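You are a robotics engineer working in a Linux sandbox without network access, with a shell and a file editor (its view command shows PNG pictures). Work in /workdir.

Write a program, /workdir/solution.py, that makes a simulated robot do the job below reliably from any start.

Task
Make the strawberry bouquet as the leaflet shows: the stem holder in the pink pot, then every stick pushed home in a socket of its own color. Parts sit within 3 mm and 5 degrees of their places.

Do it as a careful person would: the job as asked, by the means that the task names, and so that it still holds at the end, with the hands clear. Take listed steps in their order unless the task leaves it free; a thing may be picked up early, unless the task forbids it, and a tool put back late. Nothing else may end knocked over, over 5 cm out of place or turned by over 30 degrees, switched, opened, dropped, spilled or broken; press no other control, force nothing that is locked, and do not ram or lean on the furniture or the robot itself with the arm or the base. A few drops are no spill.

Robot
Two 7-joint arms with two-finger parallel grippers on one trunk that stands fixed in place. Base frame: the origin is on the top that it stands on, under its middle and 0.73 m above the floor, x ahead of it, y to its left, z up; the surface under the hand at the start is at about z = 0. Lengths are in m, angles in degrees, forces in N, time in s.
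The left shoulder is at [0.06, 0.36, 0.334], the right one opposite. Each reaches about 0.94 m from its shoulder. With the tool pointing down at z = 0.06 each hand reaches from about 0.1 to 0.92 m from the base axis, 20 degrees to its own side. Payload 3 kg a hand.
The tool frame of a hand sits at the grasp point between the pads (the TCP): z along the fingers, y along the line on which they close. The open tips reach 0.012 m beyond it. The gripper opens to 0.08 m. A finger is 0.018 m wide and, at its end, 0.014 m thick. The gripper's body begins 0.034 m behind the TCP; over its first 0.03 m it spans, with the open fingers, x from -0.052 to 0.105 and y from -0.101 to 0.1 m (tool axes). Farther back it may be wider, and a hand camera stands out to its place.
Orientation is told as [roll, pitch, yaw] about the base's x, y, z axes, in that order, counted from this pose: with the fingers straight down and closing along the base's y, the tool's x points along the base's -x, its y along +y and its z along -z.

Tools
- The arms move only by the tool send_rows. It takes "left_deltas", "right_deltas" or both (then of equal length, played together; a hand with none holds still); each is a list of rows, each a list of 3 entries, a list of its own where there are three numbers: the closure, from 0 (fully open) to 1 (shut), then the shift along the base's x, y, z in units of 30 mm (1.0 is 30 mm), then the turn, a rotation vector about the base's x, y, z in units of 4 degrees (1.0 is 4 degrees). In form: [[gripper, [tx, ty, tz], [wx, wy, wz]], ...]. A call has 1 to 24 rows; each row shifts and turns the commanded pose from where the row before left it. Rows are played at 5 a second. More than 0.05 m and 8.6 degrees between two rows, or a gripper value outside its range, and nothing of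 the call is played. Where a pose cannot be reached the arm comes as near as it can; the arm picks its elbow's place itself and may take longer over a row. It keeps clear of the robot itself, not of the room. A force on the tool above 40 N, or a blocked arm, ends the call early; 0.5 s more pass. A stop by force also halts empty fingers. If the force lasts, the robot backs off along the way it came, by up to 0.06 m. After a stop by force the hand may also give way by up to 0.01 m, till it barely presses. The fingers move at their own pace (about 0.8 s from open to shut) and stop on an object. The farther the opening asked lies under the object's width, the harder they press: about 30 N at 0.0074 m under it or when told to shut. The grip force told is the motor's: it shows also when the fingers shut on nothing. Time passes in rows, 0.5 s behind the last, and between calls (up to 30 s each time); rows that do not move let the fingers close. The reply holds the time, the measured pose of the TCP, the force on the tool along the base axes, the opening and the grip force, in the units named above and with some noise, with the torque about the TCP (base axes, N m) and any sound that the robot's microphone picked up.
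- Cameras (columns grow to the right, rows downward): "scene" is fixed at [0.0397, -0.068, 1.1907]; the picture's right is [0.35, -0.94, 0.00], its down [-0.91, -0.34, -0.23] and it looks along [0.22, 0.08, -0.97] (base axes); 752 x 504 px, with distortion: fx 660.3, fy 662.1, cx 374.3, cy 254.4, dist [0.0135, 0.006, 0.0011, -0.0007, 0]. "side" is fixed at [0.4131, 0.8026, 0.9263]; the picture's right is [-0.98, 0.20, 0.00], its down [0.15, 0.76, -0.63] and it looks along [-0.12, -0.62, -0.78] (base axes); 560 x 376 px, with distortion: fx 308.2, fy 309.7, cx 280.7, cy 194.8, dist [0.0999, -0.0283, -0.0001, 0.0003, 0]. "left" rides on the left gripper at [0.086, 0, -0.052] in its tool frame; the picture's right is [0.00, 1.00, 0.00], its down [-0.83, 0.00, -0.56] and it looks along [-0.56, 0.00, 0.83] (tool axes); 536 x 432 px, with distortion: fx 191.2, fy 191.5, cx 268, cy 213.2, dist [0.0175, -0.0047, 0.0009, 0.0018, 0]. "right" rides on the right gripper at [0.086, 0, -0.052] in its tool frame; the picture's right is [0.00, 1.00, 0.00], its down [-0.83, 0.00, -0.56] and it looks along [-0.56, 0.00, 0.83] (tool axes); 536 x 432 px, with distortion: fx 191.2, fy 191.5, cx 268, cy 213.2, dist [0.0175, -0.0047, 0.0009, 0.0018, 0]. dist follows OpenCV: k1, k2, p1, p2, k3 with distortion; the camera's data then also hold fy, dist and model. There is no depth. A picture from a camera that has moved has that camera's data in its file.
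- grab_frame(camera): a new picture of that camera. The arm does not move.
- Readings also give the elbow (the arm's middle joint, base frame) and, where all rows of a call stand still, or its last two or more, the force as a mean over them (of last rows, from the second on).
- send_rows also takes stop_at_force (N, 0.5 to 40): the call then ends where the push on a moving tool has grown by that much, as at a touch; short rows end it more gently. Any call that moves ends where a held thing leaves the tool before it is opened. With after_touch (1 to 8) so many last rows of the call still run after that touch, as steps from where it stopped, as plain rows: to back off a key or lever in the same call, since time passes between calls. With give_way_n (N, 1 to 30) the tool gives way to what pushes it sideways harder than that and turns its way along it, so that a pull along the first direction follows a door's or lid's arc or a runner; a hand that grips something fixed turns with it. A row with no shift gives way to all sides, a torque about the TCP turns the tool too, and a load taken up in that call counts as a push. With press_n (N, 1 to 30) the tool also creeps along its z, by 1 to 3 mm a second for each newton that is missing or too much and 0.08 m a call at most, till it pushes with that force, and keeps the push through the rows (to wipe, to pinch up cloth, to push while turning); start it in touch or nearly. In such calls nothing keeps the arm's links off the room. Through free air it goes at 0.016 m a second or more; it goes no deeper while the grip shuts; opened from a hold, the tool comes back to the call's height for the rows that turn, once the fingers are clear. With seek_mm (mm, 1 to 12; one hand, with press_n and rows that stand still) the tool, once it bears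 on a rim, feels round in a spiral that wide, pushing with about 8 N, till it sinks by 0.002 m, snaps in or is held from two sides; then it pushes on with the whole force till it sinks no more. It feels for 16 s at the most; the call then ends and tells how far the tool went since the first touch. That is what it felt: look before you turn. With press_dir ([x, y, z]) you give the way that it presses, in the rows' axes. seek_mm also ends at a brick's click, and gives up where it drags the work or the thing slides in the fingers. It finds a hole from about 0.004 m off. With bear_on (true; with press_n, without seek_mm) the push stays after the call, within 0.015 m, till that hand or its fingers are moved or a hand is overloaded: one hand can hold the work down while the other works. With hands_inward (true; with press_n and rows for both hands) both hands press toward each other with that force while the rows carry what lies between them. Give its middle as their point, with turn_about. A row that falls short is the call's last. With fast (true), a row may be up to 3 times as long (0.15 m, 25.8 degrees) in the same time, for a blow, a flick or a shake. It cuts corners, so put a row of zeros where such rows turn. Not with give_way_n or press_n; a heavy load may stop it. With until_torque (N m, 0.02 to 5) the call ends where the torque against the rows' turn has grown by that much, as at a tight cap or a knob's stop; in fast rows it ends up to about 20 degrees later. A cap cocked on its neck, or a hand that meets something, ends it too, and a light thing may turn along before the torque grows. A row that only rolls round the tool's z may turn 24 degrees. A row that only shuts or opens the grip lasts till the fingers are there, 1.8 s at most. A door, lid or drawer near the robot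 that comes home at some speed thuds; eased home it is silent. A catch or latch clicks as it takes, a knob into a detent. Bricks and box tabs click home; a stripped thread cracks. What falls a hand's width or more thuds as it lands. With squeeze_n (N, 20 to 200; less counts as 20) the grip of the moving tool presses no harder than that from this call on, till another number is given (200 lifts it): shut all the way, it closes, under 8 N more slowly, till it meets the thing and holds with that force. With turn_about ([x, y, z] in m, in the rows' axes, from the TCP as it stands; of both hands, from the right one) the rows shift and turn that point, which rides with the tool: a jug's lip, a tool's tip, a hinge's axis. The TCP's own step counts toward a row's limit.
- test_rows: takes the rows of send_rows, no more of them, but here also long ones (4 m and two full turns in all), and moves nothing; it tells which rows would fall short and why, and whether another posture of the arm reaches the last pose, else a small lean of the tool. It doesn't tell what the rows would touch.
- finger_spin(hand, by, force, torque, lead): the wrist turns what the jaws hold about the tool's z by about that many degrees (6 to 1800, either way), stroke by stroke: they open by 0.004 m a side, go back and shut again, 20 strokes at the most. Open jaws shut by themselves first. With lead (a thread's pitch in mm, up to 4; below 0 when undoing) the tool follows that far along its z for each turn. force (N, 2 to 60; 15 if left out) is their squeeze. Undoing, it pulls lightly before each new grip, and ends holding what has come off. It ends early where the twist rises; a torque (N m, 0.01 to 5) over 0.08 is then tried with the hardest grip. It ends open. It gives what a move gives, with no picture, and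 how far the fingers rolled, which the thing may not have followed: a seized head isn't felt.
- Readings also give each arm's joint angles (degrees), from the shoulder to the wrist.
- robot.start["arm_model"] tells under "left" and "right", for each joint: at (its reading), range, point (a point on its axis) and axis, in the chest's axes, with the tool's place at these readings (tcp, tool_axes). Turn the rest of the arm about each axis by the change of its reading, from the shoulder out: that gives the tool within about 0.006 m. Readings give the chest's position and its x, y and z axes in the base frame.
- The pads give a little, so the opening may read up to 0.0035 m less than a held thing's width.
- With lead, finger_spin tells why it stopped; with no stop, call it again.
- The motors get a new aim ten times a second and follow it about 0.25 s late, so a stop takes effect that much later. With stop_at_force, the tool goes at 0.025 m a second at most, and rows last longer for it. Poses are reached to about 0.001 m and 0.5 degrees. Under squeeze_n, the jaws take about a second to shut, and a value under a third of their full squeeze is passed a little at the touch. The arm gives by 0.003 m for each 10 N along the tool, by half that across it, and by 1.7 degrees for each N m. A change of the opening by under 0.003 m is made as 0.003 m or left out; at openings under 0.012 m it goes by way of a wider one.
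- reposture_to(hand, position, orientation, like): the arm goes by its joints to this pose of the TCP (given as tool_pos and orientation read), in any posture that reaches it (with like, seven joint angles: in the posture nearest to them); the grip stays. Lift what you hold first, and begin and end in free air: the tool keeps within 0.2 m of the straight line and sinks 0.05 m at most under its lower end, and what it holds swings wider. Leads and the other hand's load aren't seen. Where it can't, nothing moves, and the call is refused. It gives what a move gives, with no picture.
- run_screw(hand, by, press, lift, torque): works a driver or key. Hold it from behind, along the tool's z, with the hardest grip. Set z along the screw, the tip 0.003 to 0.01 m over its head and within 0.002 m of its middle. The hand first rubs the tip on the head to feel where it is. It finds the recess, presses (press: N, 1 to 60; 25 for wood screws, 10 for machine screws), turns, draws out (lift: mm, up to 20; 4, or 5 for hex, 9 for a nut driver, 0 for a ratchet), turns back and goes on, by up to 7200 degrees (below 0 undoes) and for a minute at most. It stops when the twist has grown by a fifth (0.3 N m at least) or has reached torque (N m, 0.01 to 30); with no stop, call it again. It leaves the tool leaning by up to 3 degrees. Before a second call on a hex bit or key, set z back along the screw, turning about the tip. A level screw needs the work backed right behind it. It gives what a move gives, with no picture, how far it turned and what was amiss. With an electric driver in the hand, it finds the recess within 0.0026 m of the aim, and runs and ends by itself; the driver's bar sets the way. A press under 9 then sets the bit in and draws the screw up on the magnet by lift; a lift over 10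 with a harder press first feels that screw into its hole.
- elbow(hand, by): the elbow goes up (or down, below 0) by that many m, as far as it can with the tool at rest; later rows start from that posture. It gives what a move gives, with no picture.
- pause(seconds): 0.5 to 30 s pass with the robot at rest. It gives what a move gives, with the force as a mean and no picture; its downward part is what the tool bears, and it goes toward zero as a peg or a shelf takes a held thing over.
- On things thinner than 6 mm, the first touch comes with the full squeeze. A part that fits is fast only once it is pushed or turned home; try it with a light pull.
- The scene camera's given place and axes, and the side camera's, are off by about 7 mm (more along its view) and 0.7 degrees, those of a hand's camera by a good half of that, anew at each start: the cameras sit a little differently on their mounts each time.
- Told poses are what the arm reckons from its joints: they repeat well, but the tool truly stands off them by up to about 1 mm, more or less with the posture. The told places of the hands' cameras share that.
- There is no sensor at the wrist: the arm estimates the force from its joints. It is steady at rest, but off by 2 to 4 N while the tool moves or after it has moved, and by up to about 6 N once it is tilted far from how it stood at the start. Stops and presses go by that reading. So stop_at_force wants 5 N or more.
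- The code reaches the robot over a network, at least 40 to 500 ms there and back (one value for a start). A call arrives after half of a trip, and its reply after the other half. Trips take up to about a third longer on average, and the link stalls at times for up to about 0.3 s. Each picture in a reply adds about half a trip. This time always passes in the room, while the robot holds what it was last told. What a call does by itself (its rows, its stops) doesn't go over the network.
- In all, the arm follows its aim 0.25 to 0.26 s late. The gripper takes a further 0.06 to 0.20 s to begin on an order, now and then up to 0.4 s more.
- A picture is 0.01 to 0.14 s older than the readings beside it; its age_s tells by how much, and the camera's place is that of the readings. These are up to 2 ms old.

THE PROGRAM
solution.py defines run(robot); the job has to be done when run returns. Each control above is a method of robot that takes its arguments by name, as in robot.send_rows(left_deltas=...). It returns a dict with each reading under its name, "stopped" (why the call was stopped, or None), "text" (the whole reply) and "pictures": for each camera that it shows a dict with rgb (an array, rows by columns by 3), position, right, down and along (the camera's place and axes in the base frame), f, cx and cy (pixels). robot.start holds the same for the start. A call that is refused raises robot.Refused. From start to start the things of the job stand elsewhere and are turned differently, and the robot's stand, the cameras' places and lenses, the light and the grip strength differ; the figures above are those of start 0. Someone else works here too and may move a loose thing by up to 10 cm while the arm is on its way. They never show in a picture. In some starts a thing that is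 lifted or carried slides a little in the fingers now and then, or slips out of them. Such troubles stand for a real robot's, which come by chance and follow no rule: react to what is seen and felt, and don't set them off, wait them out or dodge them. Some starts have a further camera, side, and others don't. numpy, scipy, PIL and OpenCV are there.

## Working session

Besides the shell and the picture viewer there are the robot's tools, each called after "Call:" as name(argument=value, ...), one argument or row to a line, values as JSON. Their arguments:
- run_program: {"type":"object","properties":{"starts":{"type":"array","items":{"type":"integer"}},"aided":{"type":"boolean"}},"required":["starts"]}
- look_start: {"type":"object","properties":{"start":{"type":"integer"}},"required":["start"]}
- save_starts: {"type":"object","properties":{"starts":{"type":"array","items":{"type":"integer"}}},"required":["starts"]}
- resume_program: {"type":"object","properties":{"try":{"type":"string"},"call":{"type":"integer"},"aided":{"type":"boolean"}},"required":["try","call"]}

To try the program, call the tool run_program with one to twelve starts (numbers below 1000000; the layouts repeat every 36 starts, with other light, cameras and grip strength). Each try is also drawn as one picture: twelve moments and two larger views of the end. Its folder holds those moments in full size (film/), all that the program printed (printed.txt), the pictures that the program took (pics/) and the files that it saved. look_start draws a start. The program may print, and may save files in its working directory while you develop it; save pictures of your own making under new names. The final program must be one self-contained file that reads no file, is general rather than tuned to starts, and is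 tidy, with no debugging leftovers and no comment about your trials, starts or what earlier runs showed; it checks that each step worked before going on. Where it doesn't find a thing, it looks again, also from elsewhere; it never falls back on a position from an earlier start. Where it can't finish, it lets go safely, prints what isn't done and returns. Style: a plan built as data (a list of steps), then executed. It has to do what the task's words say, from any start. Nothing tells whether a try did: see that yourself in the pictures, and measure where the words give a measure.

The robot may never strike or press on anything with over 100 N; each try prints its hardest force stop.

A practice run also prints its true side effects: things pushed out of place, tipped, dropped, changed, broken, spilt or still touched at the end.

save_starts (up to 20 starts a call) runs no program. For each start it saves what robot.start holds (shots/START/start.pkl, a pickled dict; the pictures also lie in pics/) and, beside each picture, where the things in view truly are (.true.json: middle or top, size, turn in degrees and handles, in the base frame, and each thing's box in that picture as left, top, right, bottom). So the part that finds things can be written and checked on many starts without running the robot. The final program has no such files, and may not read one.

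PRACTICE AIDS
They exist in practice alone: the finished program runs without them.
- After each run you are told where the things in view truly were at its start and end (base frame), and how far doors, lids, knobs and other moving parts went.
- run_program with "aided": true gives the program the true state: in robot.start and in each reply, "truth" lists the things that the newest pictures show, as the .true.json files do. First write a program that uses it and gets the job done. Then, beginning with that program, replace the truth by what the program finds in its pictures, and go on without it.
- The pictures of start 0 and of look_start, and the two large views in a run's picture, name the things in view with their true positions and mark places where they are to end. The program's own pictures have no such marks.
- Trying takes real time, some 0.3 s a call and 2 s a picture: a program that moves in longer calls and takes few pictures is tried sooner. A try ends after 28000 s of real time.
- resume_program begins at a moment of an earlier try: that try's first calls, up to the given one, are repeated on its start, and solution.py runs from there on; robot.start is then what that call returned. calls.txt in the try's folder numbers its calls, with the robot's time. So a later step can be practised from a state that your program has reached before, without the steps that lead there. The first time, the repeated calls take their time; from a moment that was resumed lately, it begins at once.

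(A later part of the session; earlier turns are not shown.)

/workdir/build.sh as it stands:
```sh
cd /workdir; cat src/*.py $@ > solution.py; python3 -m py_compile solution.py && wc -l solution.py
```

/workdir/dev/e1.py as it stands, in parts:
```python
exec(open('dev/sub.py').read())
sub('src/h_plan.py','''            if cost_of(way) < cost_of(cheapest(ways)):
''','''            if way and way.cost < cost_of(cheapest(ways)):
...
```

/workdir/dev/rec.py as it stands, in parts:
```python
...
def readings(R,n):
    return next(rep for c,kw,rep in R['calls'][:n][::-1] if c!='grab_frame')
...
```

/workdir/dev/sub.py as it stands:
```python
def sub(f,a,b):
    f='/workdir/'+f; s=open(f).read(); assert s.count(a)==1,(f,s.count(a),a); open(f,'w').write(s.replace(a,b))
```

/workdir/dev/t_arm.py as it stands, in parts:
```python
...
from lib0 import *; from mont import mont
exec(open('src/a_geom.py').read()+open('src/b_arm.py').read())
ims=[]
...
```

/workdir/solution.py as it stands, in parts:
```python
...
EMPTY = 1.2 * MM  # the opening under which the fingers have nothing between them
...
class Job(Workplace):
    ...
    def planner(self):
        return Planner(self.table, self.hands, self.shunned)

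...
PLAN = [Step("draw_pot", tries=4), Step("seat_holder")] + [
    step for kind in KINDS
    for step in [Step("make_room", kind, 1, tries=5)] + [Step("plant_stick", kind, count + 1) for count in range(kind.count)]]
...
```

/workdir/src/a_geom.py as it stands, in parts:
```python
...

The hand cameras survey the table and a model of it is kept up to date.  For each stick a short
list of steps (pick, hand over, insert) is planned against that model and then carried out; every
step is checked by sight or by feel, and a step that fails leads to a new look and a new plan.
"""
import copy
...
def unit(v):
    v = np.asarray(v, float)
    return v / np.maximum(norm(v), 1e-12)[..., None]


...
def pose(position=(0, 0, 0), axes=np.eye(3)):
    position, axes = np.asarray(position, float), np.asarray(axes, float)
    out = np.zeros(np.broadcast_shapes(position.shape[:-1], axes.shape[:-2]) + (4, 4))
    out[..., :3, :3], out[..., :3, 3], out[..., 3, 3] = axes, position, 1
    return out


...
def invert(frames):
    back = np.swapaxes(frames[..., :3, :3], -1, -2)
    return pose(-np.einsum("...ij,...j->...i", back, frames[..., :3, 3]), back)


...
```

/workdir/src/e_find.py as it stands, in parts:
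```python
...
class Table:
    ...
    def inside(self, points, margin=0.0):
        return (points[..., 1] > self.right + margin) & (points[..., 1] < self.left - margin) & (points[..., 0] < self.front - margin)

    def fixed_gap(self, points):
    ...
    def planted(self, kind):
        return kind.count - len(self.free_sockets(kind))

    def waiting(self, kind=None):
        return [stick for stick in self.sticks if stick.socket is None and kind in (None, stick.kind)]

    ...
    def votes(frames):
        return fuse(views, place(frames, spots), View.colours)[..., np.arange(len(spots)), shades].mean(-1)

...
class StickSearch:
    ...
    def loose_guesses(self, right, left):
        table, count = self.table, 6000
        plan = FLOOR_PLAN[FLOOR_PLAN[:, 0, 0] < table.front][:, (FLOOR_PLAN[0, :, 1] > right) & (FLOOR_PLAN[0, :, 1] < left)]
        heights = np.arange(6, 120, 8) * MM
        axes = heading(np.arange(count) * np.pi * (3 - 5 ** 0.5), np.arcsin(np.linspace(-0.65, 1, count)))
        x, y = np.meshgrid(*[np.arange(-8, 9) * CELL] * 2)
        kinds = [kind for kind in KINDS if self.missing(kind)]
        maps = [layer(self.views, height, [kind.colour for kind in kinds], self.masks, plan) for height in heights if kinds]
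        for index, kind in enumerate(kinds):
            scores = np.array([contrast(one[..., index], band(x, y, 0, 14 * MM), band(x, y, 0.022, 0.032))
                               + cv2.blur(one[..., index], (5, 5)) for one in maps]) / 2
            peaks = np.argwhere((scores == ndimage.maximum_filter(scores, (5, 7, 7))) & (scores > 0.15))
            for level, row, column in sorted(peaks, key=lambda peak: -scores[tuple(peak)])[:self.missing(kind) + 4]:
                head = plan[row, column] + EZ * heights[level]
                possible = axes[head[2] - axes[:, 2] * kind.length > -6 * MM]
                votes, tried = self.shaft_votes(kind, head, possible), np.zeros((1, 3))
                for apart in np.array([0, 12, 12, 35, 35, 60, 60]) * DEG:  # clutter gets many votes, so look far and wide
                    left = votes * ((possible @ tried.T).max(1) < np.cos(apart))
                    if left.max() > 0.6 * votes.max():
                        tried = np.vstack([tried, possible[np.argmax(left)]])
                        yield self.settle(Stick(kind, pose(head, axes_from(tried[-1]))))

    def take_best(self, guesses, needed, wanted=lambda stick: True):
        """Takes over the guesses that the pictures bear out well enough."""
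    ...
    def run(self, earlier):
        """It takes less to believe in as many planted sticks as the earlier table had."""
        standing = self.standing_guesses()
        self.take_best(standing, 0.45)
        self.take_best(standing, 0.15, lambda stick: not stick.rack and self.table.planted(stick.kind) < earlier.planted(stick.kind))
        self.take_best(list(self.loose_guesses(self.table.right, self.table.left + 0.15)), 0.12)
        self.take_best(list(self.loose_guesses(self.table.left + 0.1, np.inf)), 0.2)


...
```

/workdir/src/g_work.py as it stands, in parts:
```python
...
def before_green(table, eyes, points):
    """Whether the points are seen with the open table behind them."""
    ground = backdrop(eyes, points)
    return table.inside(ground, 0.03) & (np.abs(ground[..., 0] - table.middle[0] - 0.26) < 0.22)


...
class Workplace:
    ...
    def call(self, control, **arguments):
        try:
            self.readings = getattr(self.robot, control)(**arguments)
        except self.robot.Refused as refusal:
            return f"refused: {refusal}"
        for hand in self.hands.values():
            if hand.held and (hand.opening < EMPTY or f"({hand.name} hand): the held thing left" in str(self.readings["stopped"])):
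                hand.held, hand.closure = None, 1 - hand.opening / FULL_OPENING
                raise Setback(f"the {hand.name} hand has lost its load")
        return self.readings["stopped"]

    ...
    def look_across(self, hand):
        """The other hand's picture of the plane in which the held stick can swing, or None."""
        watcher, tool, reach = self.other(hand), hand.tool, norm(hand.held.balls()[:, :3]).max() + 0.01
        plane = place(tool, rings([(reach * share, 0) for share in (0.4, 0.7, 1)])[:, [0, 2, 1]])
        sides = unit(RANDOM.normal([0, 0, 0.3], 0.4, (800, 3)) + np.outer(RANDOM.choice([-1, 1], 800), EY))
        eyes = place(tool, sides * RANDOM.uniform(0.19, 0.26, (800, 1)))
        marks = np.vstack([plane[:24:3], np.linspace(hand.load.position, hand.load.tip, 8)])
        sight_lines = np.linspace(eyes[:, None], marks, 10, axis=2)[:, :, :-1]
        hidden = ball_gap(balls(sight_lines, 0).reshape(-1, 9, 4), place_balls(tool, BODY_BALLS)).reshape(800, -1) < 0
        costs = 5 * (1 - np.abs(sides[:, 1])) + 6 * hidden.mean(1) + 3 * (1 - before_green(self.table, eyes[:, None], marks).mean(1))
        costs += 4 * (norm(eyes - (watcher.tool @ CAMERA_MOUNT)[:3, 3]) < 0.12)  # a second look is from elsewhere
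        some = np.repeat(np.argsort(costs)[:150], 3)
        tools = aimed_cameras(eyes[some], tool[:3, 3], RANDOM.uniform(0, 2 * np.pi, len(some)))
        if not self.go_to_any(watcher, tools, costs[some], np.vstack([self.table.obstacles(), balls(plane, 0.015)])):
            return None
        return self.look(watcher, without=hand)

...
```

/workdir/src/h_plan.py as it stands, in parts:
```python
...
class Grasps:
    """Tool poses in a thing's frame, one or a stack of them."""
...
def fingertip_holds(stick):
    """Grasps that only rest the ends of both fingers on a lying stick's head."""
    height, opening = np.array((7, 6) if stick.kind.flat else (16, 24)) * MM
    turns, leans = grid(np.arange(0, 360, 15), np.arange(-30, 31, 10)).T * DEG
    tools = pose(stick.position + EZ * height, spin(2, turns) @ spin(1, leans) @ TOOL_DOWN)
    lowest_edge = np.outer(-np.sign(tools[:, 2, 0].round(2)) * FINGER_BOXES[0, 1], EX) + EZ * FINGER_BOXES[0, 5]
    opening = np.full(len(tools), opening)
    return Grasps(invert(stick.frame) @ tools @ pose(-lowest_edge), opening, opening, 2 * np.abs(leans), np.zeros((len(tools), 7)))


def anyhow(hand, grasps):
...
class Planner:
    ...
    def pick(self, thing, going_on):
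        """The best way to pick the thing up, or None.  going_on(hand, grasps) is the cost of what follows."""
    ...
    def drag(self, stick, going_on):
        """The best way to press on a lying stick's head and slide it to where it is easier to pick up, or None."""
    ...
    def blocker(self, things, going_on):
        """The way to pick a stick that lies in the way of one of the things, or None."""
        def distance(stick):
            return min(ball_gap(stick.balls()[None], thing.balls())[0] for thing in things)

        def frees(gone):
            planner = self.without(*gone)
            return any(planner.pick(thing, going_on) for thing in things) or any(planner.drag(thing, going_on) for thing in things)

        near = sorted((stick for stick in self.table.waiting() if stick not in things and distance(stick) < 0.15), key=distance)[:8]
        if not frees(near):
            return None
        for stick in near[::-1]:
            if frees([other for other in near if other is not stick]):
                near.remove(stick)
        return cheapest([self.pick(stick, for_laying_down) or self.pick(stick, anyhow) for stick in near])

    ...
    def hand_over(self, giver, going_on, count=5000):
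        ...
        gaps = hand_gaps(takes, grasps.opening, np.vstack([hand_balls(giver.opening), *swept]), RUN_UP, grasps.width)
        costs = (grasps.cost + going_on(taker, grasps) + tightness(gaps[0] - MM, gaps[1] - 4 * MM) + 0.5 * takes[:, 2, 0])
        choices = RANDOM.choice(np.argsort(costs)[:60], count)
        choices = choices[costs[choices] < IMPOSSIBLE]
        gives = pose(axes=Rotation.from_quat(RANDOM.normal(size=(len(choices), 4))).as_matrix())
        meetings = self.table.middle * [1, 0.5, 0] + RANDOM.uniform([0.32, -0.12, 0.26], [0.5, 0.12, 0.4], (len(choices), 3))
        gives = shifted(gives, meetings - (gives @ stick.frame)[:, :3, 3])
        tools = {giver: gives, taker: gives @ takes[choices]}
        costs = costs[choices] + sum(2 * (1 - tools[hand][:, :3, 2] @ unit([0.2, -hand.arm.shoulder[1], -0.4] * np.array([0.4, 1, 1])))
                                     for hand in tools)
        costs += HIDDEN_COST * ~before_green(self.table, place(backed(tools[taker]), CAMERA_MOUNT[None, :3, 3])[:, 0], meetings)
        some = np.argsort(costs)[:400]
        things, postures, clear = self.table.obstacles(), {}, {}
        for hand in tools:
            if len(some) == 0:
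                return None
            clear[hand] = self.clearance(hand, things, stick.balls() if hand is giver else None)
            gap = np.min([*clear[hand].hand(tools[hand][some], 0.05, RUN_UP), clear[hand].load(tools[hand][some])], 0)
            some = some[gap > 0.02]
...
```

```bash
cd /workdir && cat > /tmp/cos.py <<'EOF'
exec(open('dev/sub.py').read())
sub('src/a_geom.py','''The hand cameras survey the table and a model of it is kept up to date.  For each stick a short
list of steps (pick, hand over, insert) is planned against that model and then carried out; every
step is checked by sight or by feel, and a step that fails leads to a new look and a new plan.
''','''The job is the list of steps in PLAN, at the end of the file, in the order of the leaflet.  The hand
cameras survey the table, and the ways of each step (pick, hand over, insert) are worked out on the
model that this gives.  Every action is checked by sight or by feel; one that fails leads to another
way or to a new survey, and the job is over when a survey finds no step due any more.
''')
sub('src/e_find.py','''        return (points[..., 1] > self.right + margin) & (points[..., 1] < self.left - margin) & (points[..., 0] < self.front - margin)
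''','''        return ((points[..., 1] > self.right + margin) & (points[..., 1] < self.left - margin)
                & (points[..., 0] < self.front - margin))
''')
sub('src/e_find.py','''        self.take_best(standing, 0.15, lambda stick: not stick.rack and self.table.planted(stick.kind) < earlier.planted(stick.kind))
''','''        self.take_best(standing, 0.15,
                       lambda stick: not stick.rack and self.table.planted(stick.kind) < earlier.planted(stick.kind))
''')
sub('src/e_find.py','''                    left = votes * ((possible @ tried.T).max(1) < np.cos(apart))
                    if left.max() > 0.6 * votes.max():
                        tried = np.vstack([tried, possible[np.argmax(left)]])
''','''                    untried = votes * ((possible @ tried.T).max(1) < np.cos(apart))
                    if untried.max() > 0.6 * votes.max():
                        tried = np.vstack([tried, possible[np.argmax(untried)]])
''')
sub('src/g_work.py','''            if hand.held and (hand.opening < EMPTY or f"({hand.name} hand): the held thing left" in str(self.readings["stopped"])):
''','''            if hand.held and (hand.opening < EMPTY
                              or f"({hand.name} hand): the held thing left" in str(self.readings["stopped"])):
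''')
sub('src/g_work.py','''        costs = 5 * (1 - np.abs(sides[:, 1])) + 6 * hidden.mean(1) + 3 * (1 - before_green(self.table, eyes[:, None], marks).mean(1))
''','''        costs = (5 * (1 - np.abs(sides[:, 1])) + 6 * hidden.mean(1)
                 + 3 * (1 - before_green(self.table, eyes[:, None], marks).mean(1)))
''')
sub('src/h_plan.py','''    return Grasps(invert(stick.frame) @ tools @ pose(-lowest_edge), opening, opening, 2 * np.abs(leans), np.zeros((len(tools), 7)))
''','''    return Grasps(invert(stick.frame) @ tools @ pose(-lowest_edge), opening, opening, 2 * np.abs(leans),
                  np.zeros((len(tools), 7)))
''')
sub('src/h_plan.py','''            return any(planner.pick(thing, going_on) for thing in things) or any(planner.drag(thing, going_on) for thing in things)
''','''            return (any(planner.pick(thing, going_on) for thing in things)
                    or any(planner.drag(thing, going_on) for thing in things))
''')
sub('src/h_plan.py','''        near = sorted((stick for stick in self.table.waiting() if stick not in things and distance(stick) < 0.15), key=distance)[:8]
''','''        near = sorted((stick for stick in self.table.waiting() if stick not in things and distance(stick) < 0.15),
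                      key=distance)[:8]
''')
sub('src/h_plan.py','''        costs = costs[choices] + sum(2 * (1 - tools[hand][:, :3, 2] @ unit([0.2, -hand.arm.shoulder[1], -0.4] * np.array([0.4, 1, 1])))
                                     for hand in tools)
''','''        costs = costs[choices] + sum(2 * (1 - tools[hand][:, :3, 2] @ unit([0.08, -hand.arm.shoulder[1], -0.4]))
                                     for hand in tools)
''')
EOF
python3 /tmp/cos.py && bash build.sh && cat backup/src_ctx15/*.py > /tmp/old.py && python3 - <<'EOF'
import ast, difflib
a=ast.unparse(ast.parse(open('/tmp/old.py').read())).splitlines()
b=ast.unparse(ast.parse(open('/workdir/solution.py').read())).splitlines()
for l in difflib.unified_diff(a,b,lineterm='',n=0): print(l[:200])
EOF
awk 'length>130' solution.py | wc -l; grep -n -i -E "open\(|pickle|truth|start[0-9]|layout|debug|trial run|TODO" solution.py; md5sum solution.py; cp solution.py backup/final_candidate_1.py
```

```text
2646 solution.py
--- 
+++ 
@@ -3,3 +3,4 @@
-The hand cameras survey the table and a model of it is kept up to date.  For each stick a short
-list of steps (pick, hand over, insert) is planned against that model and then carried out; every
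-step is checked by sight or by feel, and a step that fails leads to a new look and a new plan.
+The job is the list of steps in PLAN, at the end of the file, in the order of the leaflet.  The hand
+cameras survey the table, and the ways of each step (pick, hand over, insert) are worked out on the
+model that this gives.  Every action is checked by sight or by feel; one that fails leads to another
+way or to a new survey, and the job is over when a survey finds no step due any more.
@@ -940,3 +941,3 @@
-                    left = votes * ((possible @ tried.T).max(1) < np.cos(apart))
-                    if left.max() > 0.6 * votes.max():
-                        tried = np.vstack([tried, possible[np.argmax(left)]])
+                    untried = votes * ((possible @ tried.T).max(1) < np.cos(apart))
+                    if untried.max() > 0.6 * votes.max():
+                        tried = np.vstack([tried, possible[np.argmax(untried)]])
@@ -1881 +1882 @@
-        costs = costs[choices] + sum((2 * (1 - tools[hand][:, :3, 2] @ unit([0.2, -hand.arm.shoulder[1], -0.4] * np.array([0.4, 1, 1]))) for hand in tools))
+        costs = costs[choices] + sum((2 * (1 - tools[hand][:, :3, 2] @ unit([0.08, -hand.arm.shoulder[1], -0.4])) for hand in tools))
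0
e2fa4926307120923a0e74a2d90352b9  solution.py
```

Call:
run_program(
  starts=[288,291,295,296,299,302,305,310,318,321],
  aided=false,
)

```text
start 288: the program ran to its end; ended at 1077 s after 641 calls; force stops 0; side effects: none; picture: runs/043_start288/film.png
truly, at the start (base frame, m): pink pot middle [0.261, -0.024, 0.038], turned 93.0 degrees; stem holder middle [0.439, 0.118, 0.028], turned -96.0 degrees; gold strawberry skewer middle [0.325, -0.161, 0.02], turned -105.0 degrees; white strawberry skewer middle [0.27, -0.23, 0.077], turned 175.0 degrees; white strawberry skewer middle [0.27, -0.291, 0.077], turned 18.0 degrees; white strawberry skewer middle [0.272, -0.351, 0.077], turned -60.0 degrees; white strawberry skewer middle [0.245, -0.159, 0.022], turned -71.0 degrees; pink strawberry skewer middle [0.27, 0.33, 0.063], turned -114.0 degrees; pink strawberry skewer middle [0.269, 0.271, 0.063], turned -103.0 degrees; pink strawberry skewer middle [0.366, 0.191, 0.056], turned -176.0 degrees; pink strawberry skewer middle [0.271, 0.149, 0.063], turned -6.0 degrees; pink strawberry skewer middle [0.348, 0.553, 0.023], turned 136.0 degrees; pink strawberry skewer middle [0.33, 0.269, 0.063], turned -129.0 degrees; pink strawberry skewer middle [0.33, 0.209, 0.063], turned -82.0 degrees; pink strawberry skewer middle [0.33, 0.15, 0.063], turned -115.0 degrees; chocolate heart pick middle [0.331, -0.348, 0.084], turned 92.0 degrees
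truly, at the end (base frame, m): pink pot middle [0.261, -0.024, 0.038], turned 93.0 degrees; stem holder middle [0.261, -0.023, 0.078], turned -91.0 degrees; gold strawberry skewer middle [0.263, -0.025, 0.15], turned -115.0 degrees; white strawberry skewer middle [0.231, -0.052, 0.124], turned -72.0 degrees; white strawberry skewer middle [0.289, -0.053, 0.124], turned -89.0 degrees; white strawberry skewer middle [0.29, 0.006, 0.124], turned 127.0 degrees; white strawberry skewer middle [0.232, 0.006, 0.124], turned 117.0 degrees; pink strawberry skewer middle [0.325, -0.05, 0.106], turned -140.0 degrees; pink strawberry skewer middle [0.288, 0.041, 0.106], turned -9.0 degrees; pink strawberry skewer middle [0.287, -0.088, 0.106], turned 94.0 degrees; pink strawberry skewer middle [0.196, 0.004, 0.106], turned 101.0 degrees; pink strawberry skewer middle [0.326, 0.003, 0.106], turned 126.0 degrees; pink strawberry skewer middle [0.234, 0.041, 0.106], turned 2.0 degrees; pink strawberry skewer middle [0.196, -0.049, 0.106], turned -168.0 degrees; pink strawberry skewer middle [0.233, -0.087, 0.106], turned -175.0 degrees; chocolate heart pick middle [0.26, -0.082, 0.129], turned -2.0 degrees
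Another way is needed: the stick has slid in the fingers.
Another way is needed: the stick has slid in the fingers.
Another way is needed: the stick has turned in the fingers.
Another way is needed: the stick has slid in the fingers.
Another way is needed: the stick has turned in the fingers.
Another way is needed: the stick has turned in the fingers.
Another way is needed: the stick has slid in the fingers.

start 291: the program ran to its end; ended at 1220 s after 667 calls; force stops 0; side effects: none; picture: runs/043_start291/film.png
truly, at the start (base frame, m): pink pot middle [0.286, -0.021, 0.038], turned -16.0 degrees; stem holder middle [0.443, 0.135, 0.028], turned 91.0 degrees; gold strawberry skewer middle [0.321, -0.296, 0.077], turned 133.0 degrees; white strawberry skewer middle [0.197, -0.233, 0.022], turned 5.0 degrees; white strawberry skewer middle [0.263, -0.31, 0.077], turned 31.0 degrees; white strawberry skewer middle [0.278, -0.369, 0.077], turned -48.0 degrees; white strawberry skewer middle [0.32, -0.152, 0.022], turned -32.0 degrees; pink strawberry skewer middle [0.253, 0.333, 0.063], turned -115.0 degrees; pink strawberry skewer middle [0.255, 0.275, 0.063], turned -98.0 degrees; pink strawberry skewer middle [0.255, 0.213, 0.063], turned 147.0 degrees; pink strawberry skewer middle [0.273, 0.107, 0.023], turned 70.0 degrees; pink strawberry skewer middle [0.314, 0.334, 0.063], turned 130.0 degrees; pink strawberry skewer middle [0.372, 0.272, 0.023], turned 179.0 degrees; pink strawberry skewer middle [0.312, 0.215, 0.063], turned -84.0 degrees; pink strawberry skewer middle [0.312, 0.153, 0.063], turned -115.0 degrees; chocolate heart pick middle [0.334, -0.353, 0.084], turned 104.0 degrees
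truly, at the end (base frame, m): pink pot middle [0.286, -0.021, 0.038], turned -16.0 degrees; stem holder middle [0.286, -0.021, 0.078], turned -173.0 degrees; gold strawberry skewer middle [0.288, -0.023, 0.15], turned -52.0 degrees; white strawberry skewer middle [0.312, 0.012, 0.124], turned -144.0 degrees; white strawberry skewer middle [0.261, -0.054, 0.124], turned 72.0 degrees; white strawberry skewer middle [0.319, -0.046, 0.124], turned -64.0 degrees; white strawberry skewer middle [0.253, 0.004, 0.124], turned -11.0 degrees; pink strawberry skewer middle [0.347, 0.014, 0.106], turned -61.0 degrees; pink strawberry skewer middle [0.305, 0.046, 0.106], turned 4.0 degrees; pink strawberry skewer middle [0.354, -0.04, 0.106], turned 171.0 degrees; pink strawberry skewer middle [0.267, -0.088, 0.106], turned -51.0 degrees; pink strawberry skewer middle [0.219, -0.002, 0.106], turned -101.0 degrees; pink strawberry skewer middle [0.225, -0.056, 0.106], turned 122.0 degrees; pink strawberry skewer middle [0.321, -0.082, 0.106], turned -112.0 degrees; pink strawberry skewer middle [0.252, 0.04, 0.106], turned -118.0 degrees; chocolate heart pick middle [0.345, -0.014, 0.129], turned 96.0 degrees
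Another way is needed: the left hand was held up (refused: out of reach).
Another way is needed: the stick cannot be made out between the hands.
Another way is needed: the stick cannot be made out between the hands.
Another way is needed: the stick cannot be made out between the hands.
Another way is needed: the stick cannot be made out between the hands.
Another way is needed: the stick has slid in the fingers.
Another way is needed: the stick has slid in the fingers.

start 295: the program ran to its end; ended at 1233 s after 685 calls; force stops 0; side effects: none; picture: runs/043_start295/film.png
truly, at the start (base frame, m): pink pot middle [0.247, -0.028, 0.038], turned 83.0 degrees; stem holder middle [0.429, 0.085, 0.028], turned -90.0 degrees; gold strawberry skewer middle [0.329, -0.341, 0.077], turned 121.0 degrees; white strawberry skewer middle [0.27, -0.28, 0.077], turned 175.0 degrees; white strawberry skewer middle [0.216, -0.278, 0.022], turned -155.0 degrees; white strawberry skewer middle [0.272, -0.401, 0.077], turned -60.0 degrees; white strawberry skewer middle [0.323, -0.227, 0.022], turned 128.0 degrees; pink strawberry skewer middle [0.259, 0.289, 0.063], turned -116.0 degrees; pink strawberry skewer middle [0.258, 0.231, 0.063], turned -100.0 degrees; pink strawberry skewer middle [0.256, 0.168, 0.063], turned 145.0 degrees; pink strawberry skewer middle [0.252, 0.108, 0.063], turned -8.0 degrees; pink strawberry skewer middle [0.319, 0.288, 0.063], turned 129.0 degrees; pink strawberry skewer middle [0.316, 0.226, 0.063], turned -132.0 degrees; pink strawberry skewer middle [0.313, 0.168, 0.063], turned -86.0 degrees; pink strawberry skewer middle [0.311, 0.106, 0.063], turned -117.0 degrees; chocolate heart pick middle [0.231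, -0.216, 0.006], turned -174.0 degrees
truly, at the end (base frame, m): pink pot middle [0.247, -0.028, 0.038], turned 83.0 degrees; stem holder middle [0.247, -0.027, 0.078], turned -61.0 degrees; gold strawberry skewer middle [0.244, -0.027, 0.15], turned 164.0 degrees; white strawberry skewer middle [0.207, -0.016, 0.124], turned 49.0 degrees; white strawberry skewer middle [0.287, -0.039, 0.124], turned 65.0 degrees; white strawberry skewer middle [0.259, 0.013, 0.124], turned 13.0 degrees; white strawberry skewer middle [0.236, -0.067, 0.124], turned -77.0 degrees; pink strawberry skewer middle [0.317, -0.019, 0.106], turned -141.0 degrees; pink strawberry skewer middle [0.291, 0.028, 0.106], turned -172.0 degrees; pink strawberry skewer middle [0.302, -0.071, 0.106], turned 44.0 degrees; pink strawberry skewer middle [0.203, -0.082, 0.106], turned -24.0 degrees; pink strawberry skewer middle [0.193, 0.017, 0.106], turned -119.0 degrees; pink strawberry skewer middle [0.24, 0.043, 0.106], turned -142.0 degrees; pink strawberry skewer middle [0.178, -0.034, 0.106], turned -130.0 degrees; pink strawberry skewer middle [0.255, -0.097, 0.106], turned 120.0 degrees; chocolate heart pick middle [0.219, 0.025, 0.129], turned -150.0 degrees
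Another way is needed: the left hand was held up (refused: it found no way there; nothing moved).
Another way is needed: the left hand was held up (refused: out of reach).
Another way is needed: the left hand was held up (refused: it found no way there; nothing moved).
Another way is needed: the stick has slid in the fingers.
Another way is needed: the left hand has no clear way.
Another way is needed: the stick cannot be made out between the hands.

start 296: the program ran to its end; ended at 1482 s after 766 calls; force stops 0; side effects: none; picture: runs/043_start296/film.png
truly, at the start (base frame, m): pink pot middle [0.285, 0.084, 0.038], turned -84.0 degrees; stem holder middle [0.441, 0.217, 0.028], turned -91.0 degrees; gold strawberry skewer middle [0.508, 0.151, 0.02], turned 8.0 degrees; white strawberry skewer middle [0.12, -0.131, 0.022], turned -129.0 degrees; white strawberry skewer middle [0.27, -0.191, 0.077], turned 18.0 degrees; white strawberry skewer middle [0.272, -0.251, 0.077], turned -60.0 degrees; white strawberry skewer middle [0.241, -0.045, 0.022], turned -31.0 degrees; pink strawberry skewer middle [0.259, 0.462, 0.031], turned 135.0 degrees; pink strawberry skewer middle [0.272, 0.371, 0.063], turned -98.0 degrees; pink strawberry skewer middle [0.27, 0.311, 0.063], turned 148.0 degrees; pink strawberry skewer middle [0.27, 0.249, 0.063], turned -6.0 degrees; pink strawberry skewer middle [0.33, 0.431, 0.063], turned 131.0 degrees; pink strawberry skewer middle [0.33, 0.369, 0.063], turned -129.0 degrees; pink strawberry skewer middle [0.262, 0.189, 0.023], turned -99.0 degrees; pink strawberry skewer middle [0.387, 0.248, 0.021], turned -21.0 degrees; chocolate heart pick middle [0.331, -0.248, 0.084], turned 92.0 degrees
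truly, at the end (base frame, m): pink pot middle [0.315, 0.075, 0.038], turned -84.0 degrees; stem holder middle [0.314, 0.075, 0.078], turned 180.0 degrees; gold strawberry skewer middle [0.315, 0.072, 0.15], turned -146.0 degrees; white strawberry skewer middle [0.344, 0.104, 0.124], turned -150.0 degrees; white strawberry skewer middle [0.285, 0.045, 0.124], turned 117.0 degrees; white strawberry skewer middle [0.343, 0.045, 0.124], turned 103.0 degrees; white strawberry skewer middle [0.285, 0.104, 0.124], turned 141.0 degrees; pink strawberry skewer middle [0.379, 0.047, 0.106], turned 87.0 degrees; pink strawberry skewer middle [0.341, 0.139, 0.106], turned -48.0 degrees; pink strawberry skewer middle [0.249, 0.101, 0.106], turned 32.0 degrees; pink strawberry skewer middle [0.288, 0.14, 0.106], turned -138.0 degrees; pink strawberry skewer middle [0.287, 0.01, 0.106], turned -33.0 degrees; pink strawberry skewer middle [0.25, 0.048, 0.106], turned 78.0 degrees; pink strawberry skewer middle [0.341, 0.01, 0.106], turned -113.0 degrees; pink strawberry skewer middle [0.379, 0.101, 0.106], turned -45.0 degrees; chocolate heart pick middle [0.314, 0.016, 0.129], turned 0.0 degrees
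Another way is needed: the stick has slid in the fingers.
Another way is needed: the right hand was held up (refused: out of reach).
Another way is needed: the stick has turned in the fingers.
Another way is needed: the stick has turned in the fingers.
Setback: the stick is not seen standing in its socket.
Another way is needed: the stick has slid in the fingers.

start 299: the program ran to its end; ended at 1420 s after 741 calls; force stops 0; side effects: none; picture: runs/043_start299/film.png
truly, at the start (base frame, m): pink pot middle [0.262, -0.047, 0.038], turned 87.0 degrees; stem holder middle [0.459, 0.106, 0.028], turned -90.0 degrees; gold strawberry skewer middle [0.329, -0.29, 0.077], turned 121.0 degrees; white strawberry skewer middle [0.275, -0.16, 0.023], turned -178.0 degrees; white strawberry skewer middle [0.195, -0.225, 0.022], turned 30.0 degrees; white strawberry skewer middle [0.272, -0.351, 0.077], turned -60.0 degrees; white strawberry skewer middle [0.33, -0.229, 0.077], turned 124.0 degrees; pink strawberry skewer middle [0.27, 0.33, 0.063], turned -114.0 degrees; pink strawberry skewer middle [0.27, 0.27, 0.063], turned -98.0 degrees; pink strawberry skewer middle [0.248, 0.085, 0.023], turned -99.0 degrees; pink strawberry skewer middle [0.23, 0.243, 0.05], turned 115.0 degrees; pink strawberry skewer middle [0.33, 0.331, 0.063], turned 131.0 degrees; pink strawberry skewer middle [0.33, 0.269, 0.063], turned -129.0 degrees; pink strawberry skewer middle [0.351, 0.079, 0.023], turned -43.0 degrees; pink strawberry skewer middle [0.33, 0.15, 0.063], turned -115.0 degrees; chocolate heart pick middle [0.407, -0.121, 0.006], turned 138.0 degrees
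truly, at the end (base frame, m): pink pot middle [0.262, -0.047, 0.038], turned 87.0 degrees; stem holder middle [0.262, -0.047, 0.078], turned 90.0 degrees; gold strawberry skewer middle [0.265, -0.045, 0.15], turned 30.0 degrees; white strawberry skewer middle [0.292, -0.018, 0.124], turned -144.0 degrees; white strawberry skewer middle [0.233, -0.018, 0.124], turned 151.0 degrees; white strawberry skewer middle [0.291, -0.076, 0.124], turned -116.0 degrees; white strawberry skewer middle [0.233, -0.076, 0.124], turned -148.0 degrees; pink strawberry skewer middle [0.327, -0.02, 0.106], turned -75.0 degrees; pink strawberry skewer middle [0.326, -0.074, 0.106], turned -81.0 degrees; pink strawberry skewer middle [0.197, -0.073, 0.106], turned -154.0 degrees; pink strawberry skewer middle [0.235, -0.111, 0.106], turned -122.0 degrees; pink strawberry skewer middle [0.289, -0.112, 0.106], turned 64.0 degrees; pink strawberry skewer middle [0.236, 0.017, 0.106], turned 40.0 degrees; pink strawberry skewer middle [0.29, 0.017, 0.106], turned 111.0 degrees; pink strawberry skewer middle [0.198, -0.02, 0.106], turned -85.0 degrees; chocolate heart pick middle [0.263, 0.012, 0.129], turned -179.0 degrees
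Another way is needed: the stick cannot be made out between the hands.
Another way is needed: the stick cannot be made out between the hands.
Another way is needed: the stick cannot be made out between the hands.
Another way is needed: the stick has turned in the fingers.
Another way is needed: the stick cannot be made out between the hands.
Another way is needed: the stick has turned in the fingers.
Another way is needed: the stick has turned in the fingers.
Another way is needed: the stick has slid in the fingers.
Another way is needed: the stick has slid in the fingers.
Another way is needed: the stick has turned in the fingers.
Setback: the right hand was held up (refused: it found no way there; nothing moved).

start 302: the program ran to its end; ended at 1459 s after 696 calls; force stops 0; side effects: none; picture: runs/043_start302/film.png
truly, at the start (base frame, m): pink pot middle [0.259, -0.035, 0.038], turned 23.0 degrees; stem holder middle [0.455, 0.076, 0.028], turned -87.0 degrees; gold strawberry skewer middle [0.323, -0.328, 0.077], turned 124.0 degrees; white strawberry skewer middle [0.26, -0.271, 0.077], turned 179.0 degrees; white strawberry skewer middle [0.264, -0.331, 0.077], turned 22.0 degrees; white strawberry skewer middle [0.315, -0.184, 0.022], turned 110.0 degrees; white strawberry skewer middle [0.32, -0.266, 0.077], turned 127.0 degrees; pink strawberry skewer middle [0.42, 0.608, 0.012], turned -2.0 degrees; pink strawberry skewer middle [0.272, 0.271, 0.063], turned -98.0 degrees; pink strawberry skewer middle [0.378, 0.37, 0.02], turned -160.0 degrees; pink strawberry skewer middle [0.358, 0.089, 0.018], turned 62.0 degrees; pink strawberry skewer middle [0.33, 0.331, 0.063], turned 131.0 degrees; pink strawberry skewer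 middle [0.417, 0.23, 0.022], turned -168.0 degrees; pink strawberry skewer middle [0.33, 0.211, 0.063], turned -84.0 degrees; pink strawberry skewer middle [0.42, 0.102, 0.022], turned -75.0 degrees; chocolate heart pick middle [0.238, -0.162, 0.006], turned 79.0 degrees
truly, at the end (base frame, m): pink pot middle [0.259, -0.035, 0.038], turned 23.0 degrees; stem holder middle [0.259, -0.034, 0.078], turned 127.0 degrees; gold strawberry skewer middle [0.261, -0.035, 0.15], turned -22.0 degrees; white strawberry skewer middle [0.253, -0.076, 0.124], turned 55.0 degrees; white strawberry skewer middle [0.3, -0.04, 0.124], turned -4.0 degrees; white strawberry skewer middle [0.264, 0.007, 0.124], turned 80.0 degrees; white strawberry skewer middle [0.217, -0.029, 0.124], turned -28.0 degrees; pink strawberry skewer middle [0.326, -0.017, 0.106], turned 98.0 degrees; pink strawberry skewer middle [0.198, 0.001, 0.106], turned -126.0 degrees; pink strawberry skewer middle [0.24, 0.033, 0.106], turned -15.0 degrees; pink strawberry skewer middle [0.319, -0.069, 0.106], turned -119.0 degrees; pink strawberry skewer middle [0.276, -0.102, 0.106], turned 44.0 degrees; pink strawberry skewer middle [0.223, -0.095, 0.106], turned -12.0 degrees; pink strawberry skewer middle [0.191, -0.053, 0.106], turned 122.0 degrees; pink strawberry skewer middle [0.294, 0.026, 0.106], turned -133.0 degrees; chocolate heart pick middle [0.223, 0.013, 0.129], turned 38.0 degrees
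Another way is needed: the stick has slid in the fingers.
Another way is needed: the stick has slid in the fingers.
Another way is needed: the stick has slid in the fingers.
Another way is needed: the stick has slid in the fingers.

start 305: the program ran to its end; ended at 1129 s after 676 calls; force stops 0; side effects: none; picture: runs/043_start305/film.png
truly, at the start (base frame, m): pink pot middle [0.266, -0.022, 0.038], turned 136.0 degrees; stem holder middle [0.44, 0.102, 0.028], turned -83.0 degrees; gold strawberry skewer middle [0.325, -0.292, 0.077], turned 120.0 degrees; white strawberry skewer middle [0.346, -0.143, 0.022], turned -52.0 degrees; white strawberry skewer middle [0.407, -0.156, 0.027], turned -49.0 degrees; white strawberry skewer middle [0.268, -0.351, 0.077], turned -61.0 degrees; white strawberry skewer middle [0.329, -0.233, 0.077], turned 123.0 degrees; pink strawberry skewer middle [0.27, 0.33, 0.063], turned -114.0 degrees; pink strawberry skewer middle [0.272, 0.271, 0.063], turned -98.0 degrees; pink strawberry skewer middle [0.272, 0.209, 0.063], turned 148.0 degrees; pink strawberry skewer middle [0.271, 0.149, 0.063], turned -6.0 degrees; pink strawberry skewer middle [0.33, 0.331, 0.063], turned 131.0 degrees; pink strawberry skewer middle [0.33, 0.269, 0.063], turned -129.0 degrees; pink strawberry skewer middle [0.33, 0.211, 0.063], turned -84.0 degrees; pink strawberry skewer middle [0.33, 0.15, 0.063], turned -115.0 degrees; chocolate heart pick middle [0.326, -0.35, 0.084], turned 92.0 degrees
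truly, at the end (base frame, m): pink pot middle [0.266, -0.022, 0.038], turned 136.0 degrees; stem holder middle [0.266, -0.023, 0.078], turned -173.0 degrees; gold strawberry skewer middle [0.269, -0.022, 0.15], turned 76.0 degrees; white strawberry skewer middle [0.292, 0.01, 0.124], turned -160.0 degrees; white strawberry skewer middle [0.234, 0.003, 0.124], turned 175.0 degrees; white strawberry skewer middle [0.299, -0.048, 0.124], turned 73.0 degrees; white strawberry skewer middle [0.241, -0.055, 0.124], turned 80.0 degrees; pink strawberry skewer middle [0.206, -0.057, 0.106], turned 83.0 degrees; pink strawberry skewer middle [0.232, 0.039, 0.106], turned -106.0 degrees; pink strawberry skewer middle [0.327, 0.012, 0.106], turned 55.0 degrees; pink strawberry skewer middle [0.248, -0.09, 0.106], turned -177.0 degrees; pink strawberry skewer middle [0.199, -0.004, 0.106], turned -120.0 degrees; pink strawberry skewer middle [0.285, 0.045, 0.106], turned -164.0 degrees; pink strawberry skewer middle [0.334, -0.041, 0.106], turned 172.0 degrees; pink strawberry skewer middle [0.302, -0.083, 0.106], turned 168.0 degrees; chocolate heart pick middle [0.274, -0.081, 0.129], turned 8.0 degrees
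Another way is needed: the stick cannot be made out between the hands.
Another way is needed: the stick cannot be made out between the hands.
Another way is needed: the stick cannot be made out between the hands.
Another way is needed: the stick has turned in the fingers.
Another way is needed: the stick has turned in the fingers.
Another way is needed: the stick has slid in the fingers.
Another way is needed: the stick has slid in the fingers.
Another way is needed: the stick has slid in the fingers.
Another way is needed: the stick has slid in the fingers.
Another way is needed: the stick has slid in the fingers.

start 310: the program ran to its end; ended at 2270 s after 1293 calls; force stops 0; side effects: none; picture: runs/043_start310/film.png
truly, at the start (base frame, m): pink pot middle [0.316, -0.097, 0.038], turned -90.0 degrees; stem holder middle [0.449, 0.06, 0.028], turned -90.0 degrees; gold strawberry skewer middle [0.21, -0.382, 0.02], turned 5.0 degrees; white strawberry skewer middle [0.31, -0.226, 0.022], turned 128.0 degrees; white strawberry skewer middle [0.27, -0.341, 0.077], turned 18.0 degrees; white strawberry skewer middle [0.272, -0.401, 0.077], turned -60.0 degrees; white strawberry skewer middle [0.33, -0.279, 0.077], turned 124.0 degrees; pink strawberry skewer middle [0.27, 0.28, 0.063], turned -114.0 degrees; pink strawberry skewer middle [0.272, 0.221, 0.063], turned -98.0 degrees; pink strawberry skewer middle [0.516, 0.252, 0.023], turned -63.0 degrees; pink strawberry skewer middle [0.339, 0.007, 0.022], turned 5.0 degrees; pink strawberry skewer middle [0.37, 0.324, 0.023], turned 43.0 degrees; pink strawberry skewer middle [0.408, 0.183, 0.023], turned -18.0 degrees; pink strawberry skewer middle [0.33, 0.161, 0.063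], turned -84.0 degrees; pink strawberry skewer middle [0.317, 0.016, 0.012], turned -87.0 degrees; chocolate heart pick middle [0.221, -0.229, 0.006], turned 108.0 degrees
truly, at the end (base frame, m): pink pot middle [0.316, -0.097, 0.038], turned -90.0 degrees; stem holder middle [0.317, -0.096, 0.078], turned 180.0 degrees; gold strawberry skewer middle [0.21, -0.382, 0.02], turned 5.0 degrees; white strawberry skewer middle [0.346, -0.126, 0.124], turned -166.0 degrees; white strawberry skewer middle [0.287, -0.126, 0.124], turned 18.0 degrees; white strawberry skewer middle [0.346, -0.067, 0.124], turned -41.0 degrees; white strawberry skewer middle [0.288, -0.067, 0.124], turned -89.0 degrees; pink strawberry skewer middle [0.381, -0.123, 0.106], turned -154.0 degrees; pink strawberry skewer middle [0.253, -0.069, 0.106], turned 177.0 degrees; pink strawberry skewer middle [0.252, -0.122, 0.106], turned -102.0 degrees; pink strawberry skewer middle [0.291, -0.032, 0.106], turned 90.0 degrees; pink strawberry skewer middle [0.382, -0.07, 0.106], turned 131.0 degrees; pink strawberry skewer middle [0.289, -0.161, 0.106], turned -43.0 degrees; pink strawberry skewer middle [0.343, -0.161, 0.106], turned -140.0 degrees; pink strawberry skewer middle [0.344, -0.032, 0.106], turned 55.0 degrees; chocolate heart pick middle [0.258, -0.096, 0.129], turned -91.0 degrees
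nd was held up (refused: out of reach).
Another way is needed: the left hand was held up (refused: out of reach).
Another way is needed: the left hand was held up (refused: out of reach).
Another way is needed: the left hand was held up (refused: out of reach).
Another way is needed: the left hand was held up (refused: out of reach).
Another way is needed: the left hand was held up (refused: out of reach).
Another way is needed: the left hand was held up (refused: out of reach).
Another way is needed: the left hand was held up (refused: out of reach).
Another way is needed: the left hand was held up (refused: out of reach).
Another way is needed: the left hand was held up (refused: out of reach).
Another way is needed: the left hand was held up (refused: out of reach).
Another way is needed: the left hand was held up (refused: out of reach).
Another way is needed: the stick has slid in the fingers.
Another way is needed: the stick has slid in the fingers.
Another way is needed: the stick has slid in the fingers.
Another way is needed: the stick has slid in the fingers.
Another way is needed: the stick has slid in the fingers.
Another way is needed: the stick has slid in the fingers.
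Setback: a thing is not where it was seen.
Setback: the left hand was held up (the arm took another posture).
Another way is needed: the stick has slid in the fingers.
Another way is needed: the stick has turned in the fingers.
Another way is needed: the stick has turned in the fingers.
Another way is needed: the stick has turned in the fingers.
Another way is needed: the stick has turned in the fingers.
Another way is needed: the stick has slid in the fingers.
Another way is needed: the stick has slid in the fingers.
Another way is needed: the stick has slid in the fingers.
Another way is needed: the stick has turned in the fingers.
Another way is needed: the stick has turned in the fingers.
Another way is needed: the stick has turned in the fingers.
Another way is needed: the stick has turned in the fingers.
Another way is needed: the stick has turned in the fingers.
Another way is needed: the stick is not where it was between the hands.
Setback: the left hand did not get hold.
Setback: the left hand did not get hold.
Another way is needed: the stick is not where it was between the hands.
Another way is needed: the stick is not where it was between the hands.
Another way is needed: the stick has slid in the fingers.
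Not done: 1 of the sockets for a gold strawberry are empty.

start 318: the program ran to its end; ended at 1535 s after 885 calls; force stops 0; side effects: none; picture: runs/043_start318/film.png
truly, at the start (base frame, m): pink pot middle [0.335, -0.062, 0.038], turned -178.0 degrees; stem holder middle [0.449, 0.133, 0.028], turned -90.0 degrees; gold strawberry skewer middle [0.191, -0.229, 0.015], turned 163.0 degrees; white strawberry skewer middle [0.272, -0.231, 0.077], turned 175.0 degrees; white strawberry skewer middle [0.259, -0.299, 0.053], turned -34.0 degrees; white strawberry skewer middle [0.24, -0.169, 0.022], turned -166.0 degrees; white strawberry skewer middle [0.477, -0.173, 0.014], turned -19.0 degrees; pink strawberry skewer middle [0.213, 0.57, 0.023], turned 94.0 degrees; pink strawberry skewer middle [0.27, 0.272, 0.063], turned -101.0 degrees; pink strawberry skewer middle [0.231, 0.272, 0.05], turned -118.0 degrees; pink strawberry skewer middle [0.223, 0.096, 0.023], turned 51.0 degrees; pink strawberry skewer middle [0.33, 0.331, 0.063], turned 131.0 degrees; pink strawberry skewer middle [0.33, 0.269, 0.063], turned -129.0 degrees; pink strawberry skewer middle [0.331, 0.209, 0.063], turned -84.0 degrees; pink strawberry skewer middle [0.333, 0.074, 0.023], turned -103.0 degrees; chocolate heart pick middle [0.33, -0.348, 0.084], turned 92.0 degrees
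truly, at the end (base frame, m): pink pot middle [0.335, -0.062, 0.038], turned -178.0 degrees; stem holder middle [0.334, -0.062, 0.078], turned -179.0 degrees; gold strawberry skewer middle [0.335, -0.06, 0.15], turned 157.0 degrees; white strawberry skewer middle [0.305, -0.091, 0.124], turned 103.0 degrees; white strawberry skewer middle [0.305, -0.033, 0.124], turned 66.0 degrees; white strawberry skewer middle [0.363, -0.032, 0.124], turned -162.0 degrees; white strawberry skewer middle [0.364, -0.091, 0.124], turned 7.0 degrees; pink strawberry skewer middle [0.362, -0.126, 0.106], turned 40.0 degrees; pink strawberry skewer middle [0.398, -0.034, 0.106], turned -82.0 degrees; pink strawberry skewer middle [0.361, 0.003, 0.106], turned 131.0 degrees; pink strawberry skewer middle [0.399, -0.088, 0.106], turned 37.0 degrees; pink strawberry skewer middle [0.307, 0.003, 0.106], turned -114.0 degrees; pink strawberry skewer middle [0.269, -0.036, 0.106], turned 67.0 degrees; pink strawberry skewer middle [0.309, -0.126, 0.106], turned -140.0 degrees; pink strawberry skewer middle [0.27, -0.089, 0.106], turned -75.0 degrees; chocolate heart pick middle [0.393, -0.061, 0.129], turned 90.0 degrees
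Another way is needed: the left hand was held up (refused: it found no way there; nothing moved).
Another way is needed: the stick has slid in the fingers.
Another way is needed: the stick has slid in the fingers.
Another way is needed: the stick has slid in the fingers.
Another way is needed: the stick cannot be made out between the hands.
Another way is needed: the stick cannot be made out between the hands.
Another way is needed: the stick has turned in the fingers.
Another way is needed: the stick cannot be made out between the hands.
Another way is needed: the stick has turned in the fingers.
Another way is needed: the stick cannot be made out between the hands.
Another way is needed: the stick has slid in the fingers.
Another way is needed: the stick has slid in the fingers.
Setback: the left hand was held up (the arm took another posture).
Setback: the next thing is not in sight.
Setback: the next thing is not in sight.

start 321: the program ran to its end; ended at 3925 s after 2210 calls; force stops 0; side effects: none; picture: runs/043_start321/film.png
truly, at the start (base frame, m): pink pot middle [0.249, -0.032, 0.038], turned -111.0 degrees; stem holder middle [0.449, 0.11, 0.028], turned -90.0 degrees; gold strawberry skewer middle [0.496, 0.089, 0.017], turned -14.0 degrees; white strawberry skewer middle [0.368, -0.169, 0.022], turned 132.0 degrees; white strawberry skewer middle [0.27, -0.291, 0.077], turned 18.0 degrees; white strawberry skewer middle [0.272, -0.351, 0.077], turned -60.0 degrees; white strawberry skewer middle [0.33, -0.229, 0.077], turned 124.0 degrees; pink strawberry skewer middle [0.226, 0.37, 0.026], turned 101.0 degrees; pink strawberry skewer middle [0.272, 0.271, 0.063], turned -98.0 degrees; pink strawberry skewer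 middle [0.273, 0.21, 0.063], turned 153.0 degrees; pink strawberry skewer middle [0.326, 0.079, 0.023], turned -91.0 degrees; pink strawberry skewer middle [0.33, 0.331, 0.063], turned 131.0 degrees; pink strawberry skewer middle [0.406, 0.283, 0.023], turned -26.0 degrees; pink strawberry skewer middle [0.241, 0.174, 0.042], turned -108.0 degrees; pink strawberry skewer middle [0.194, 0.101, 0.023], turned -28.0 degrees; chocolate heart pick middle [0.266, -0.184, 0.006], turned -66.0 degrees
truly, at the end (base frame, m): pink pot middle [0.249, -0.032, 0.038], turned -111.0 degrees; stem holder middle [0.249, -0.032, 0.078], turned 119.0 degrees; gold strawberry skewer middle [0.247, -0.029, 0.15], turned 71.0 degrees; white strawberry skewer middle [0.26, 0.008, 0.124], turned 48.0 degrees; white strawberry skewer middle [0.289, -0.043, 0.124], turned -13.0 degrees; white strawberry skewer middle [0.209, -0.021, 0.124], turned 119.0 degrees; white strawberry skewer middle [0.238, -0.072, 0.124], turned -133.0 degrees; pink strawberry skewer middle [0.319, -0.024, 0.106], turned 125.0 degrees; pink strawberry skewer middle [0.206, -0.087, 0.106], turned 32.0 degrees; pink strawberry skewer middle [0.241, 0.037, 0.106], turned 55.0 degrees; pink strawberry skewer middle [0.304, -0.076, 0.106], turned 8.0 degrees; pink strawberry skewer middle [0.194, 0.012, 0.106], turned -53.0 degrees; pink strawberry skewer middle [0.258, -0.101, 0.106], turned 161.0 degrees; pink strawberry skewer middle [0.152, -0.002, 0.02], turned 117.0 degrees; pink strawberry skewer middle [0.179, -0.04, 0.106], turned -76.0 degrees; chocolate heart pick middle [0.197, -0.061, 0.129], turned 121.0 degrees
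Another way is needed: the stick cannot be made out between the hands.
Another way is needed: the stick has turned in the fingers.
Another way is needed: the stick cannot be made out between the hands.
Another way is needed: the stick has turned in the fingers.
Another way is needed: the stick has turned in the fingers.
Setback: the right hand met something on its way in.
Another way is needed: the stick has turned in the fingers.
Setback: the right hand met something on its way in.
Setback: the right hand met something on its way in.
Setback: the right hand met something on its way in.
Setback: the right hand met something on its way in.
Another way is needed: the stick has turned in the fingers.
Another way is needed: the stick is not where it was between the hands.
Another way is needed: the stick is not where it was between the hands.
Setback: the left hand met something on its way in.
Another way is needed: the stick has turned in the fingers.
Setback: a thing is caught in its place.
Another way is needed: the stick has turned in the fingers.
Setback: the left hand was held up (the arm took another posture).
Another way is needed: the stick has slid in the fingers.
Setback: the next thing is out of reach.
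Setback: the next thing is out of reach.
Setback: the next thing is out of reach.
Setback: the next thing is out of reach.
Setback: the next thing is out of reach.
Setback: the next thing is out of reach.
Setback: the next thing is out of reach.
Setback: the next thing is out of reach.
Setback: the next thing is out of reach.
Setback: the next thing is out of reach.
Setback: the next thing is out of reach.
Setback: the next thing is out of reach.
Setback: the next thing is out of reach.
Setback: the next thing is out of reach.
Setback: the next thing is out of reach.
Setback: the next thing is out of reach.
Setback: the next thing is out of reach.
Setback: the next thing is out of reach.
Setback: the next thing is out of reach.
Setback: the next thing is out of reach.
Setback: the next thing is out of reach.
Setback: the next thing is out of reach.
Setback: the next thing is out of reach.
Setback: the next thing is out of reach.
Setback: the next thing is out of reach.
Not done: 1 of the sockets for a pink strawberry are empty.
```

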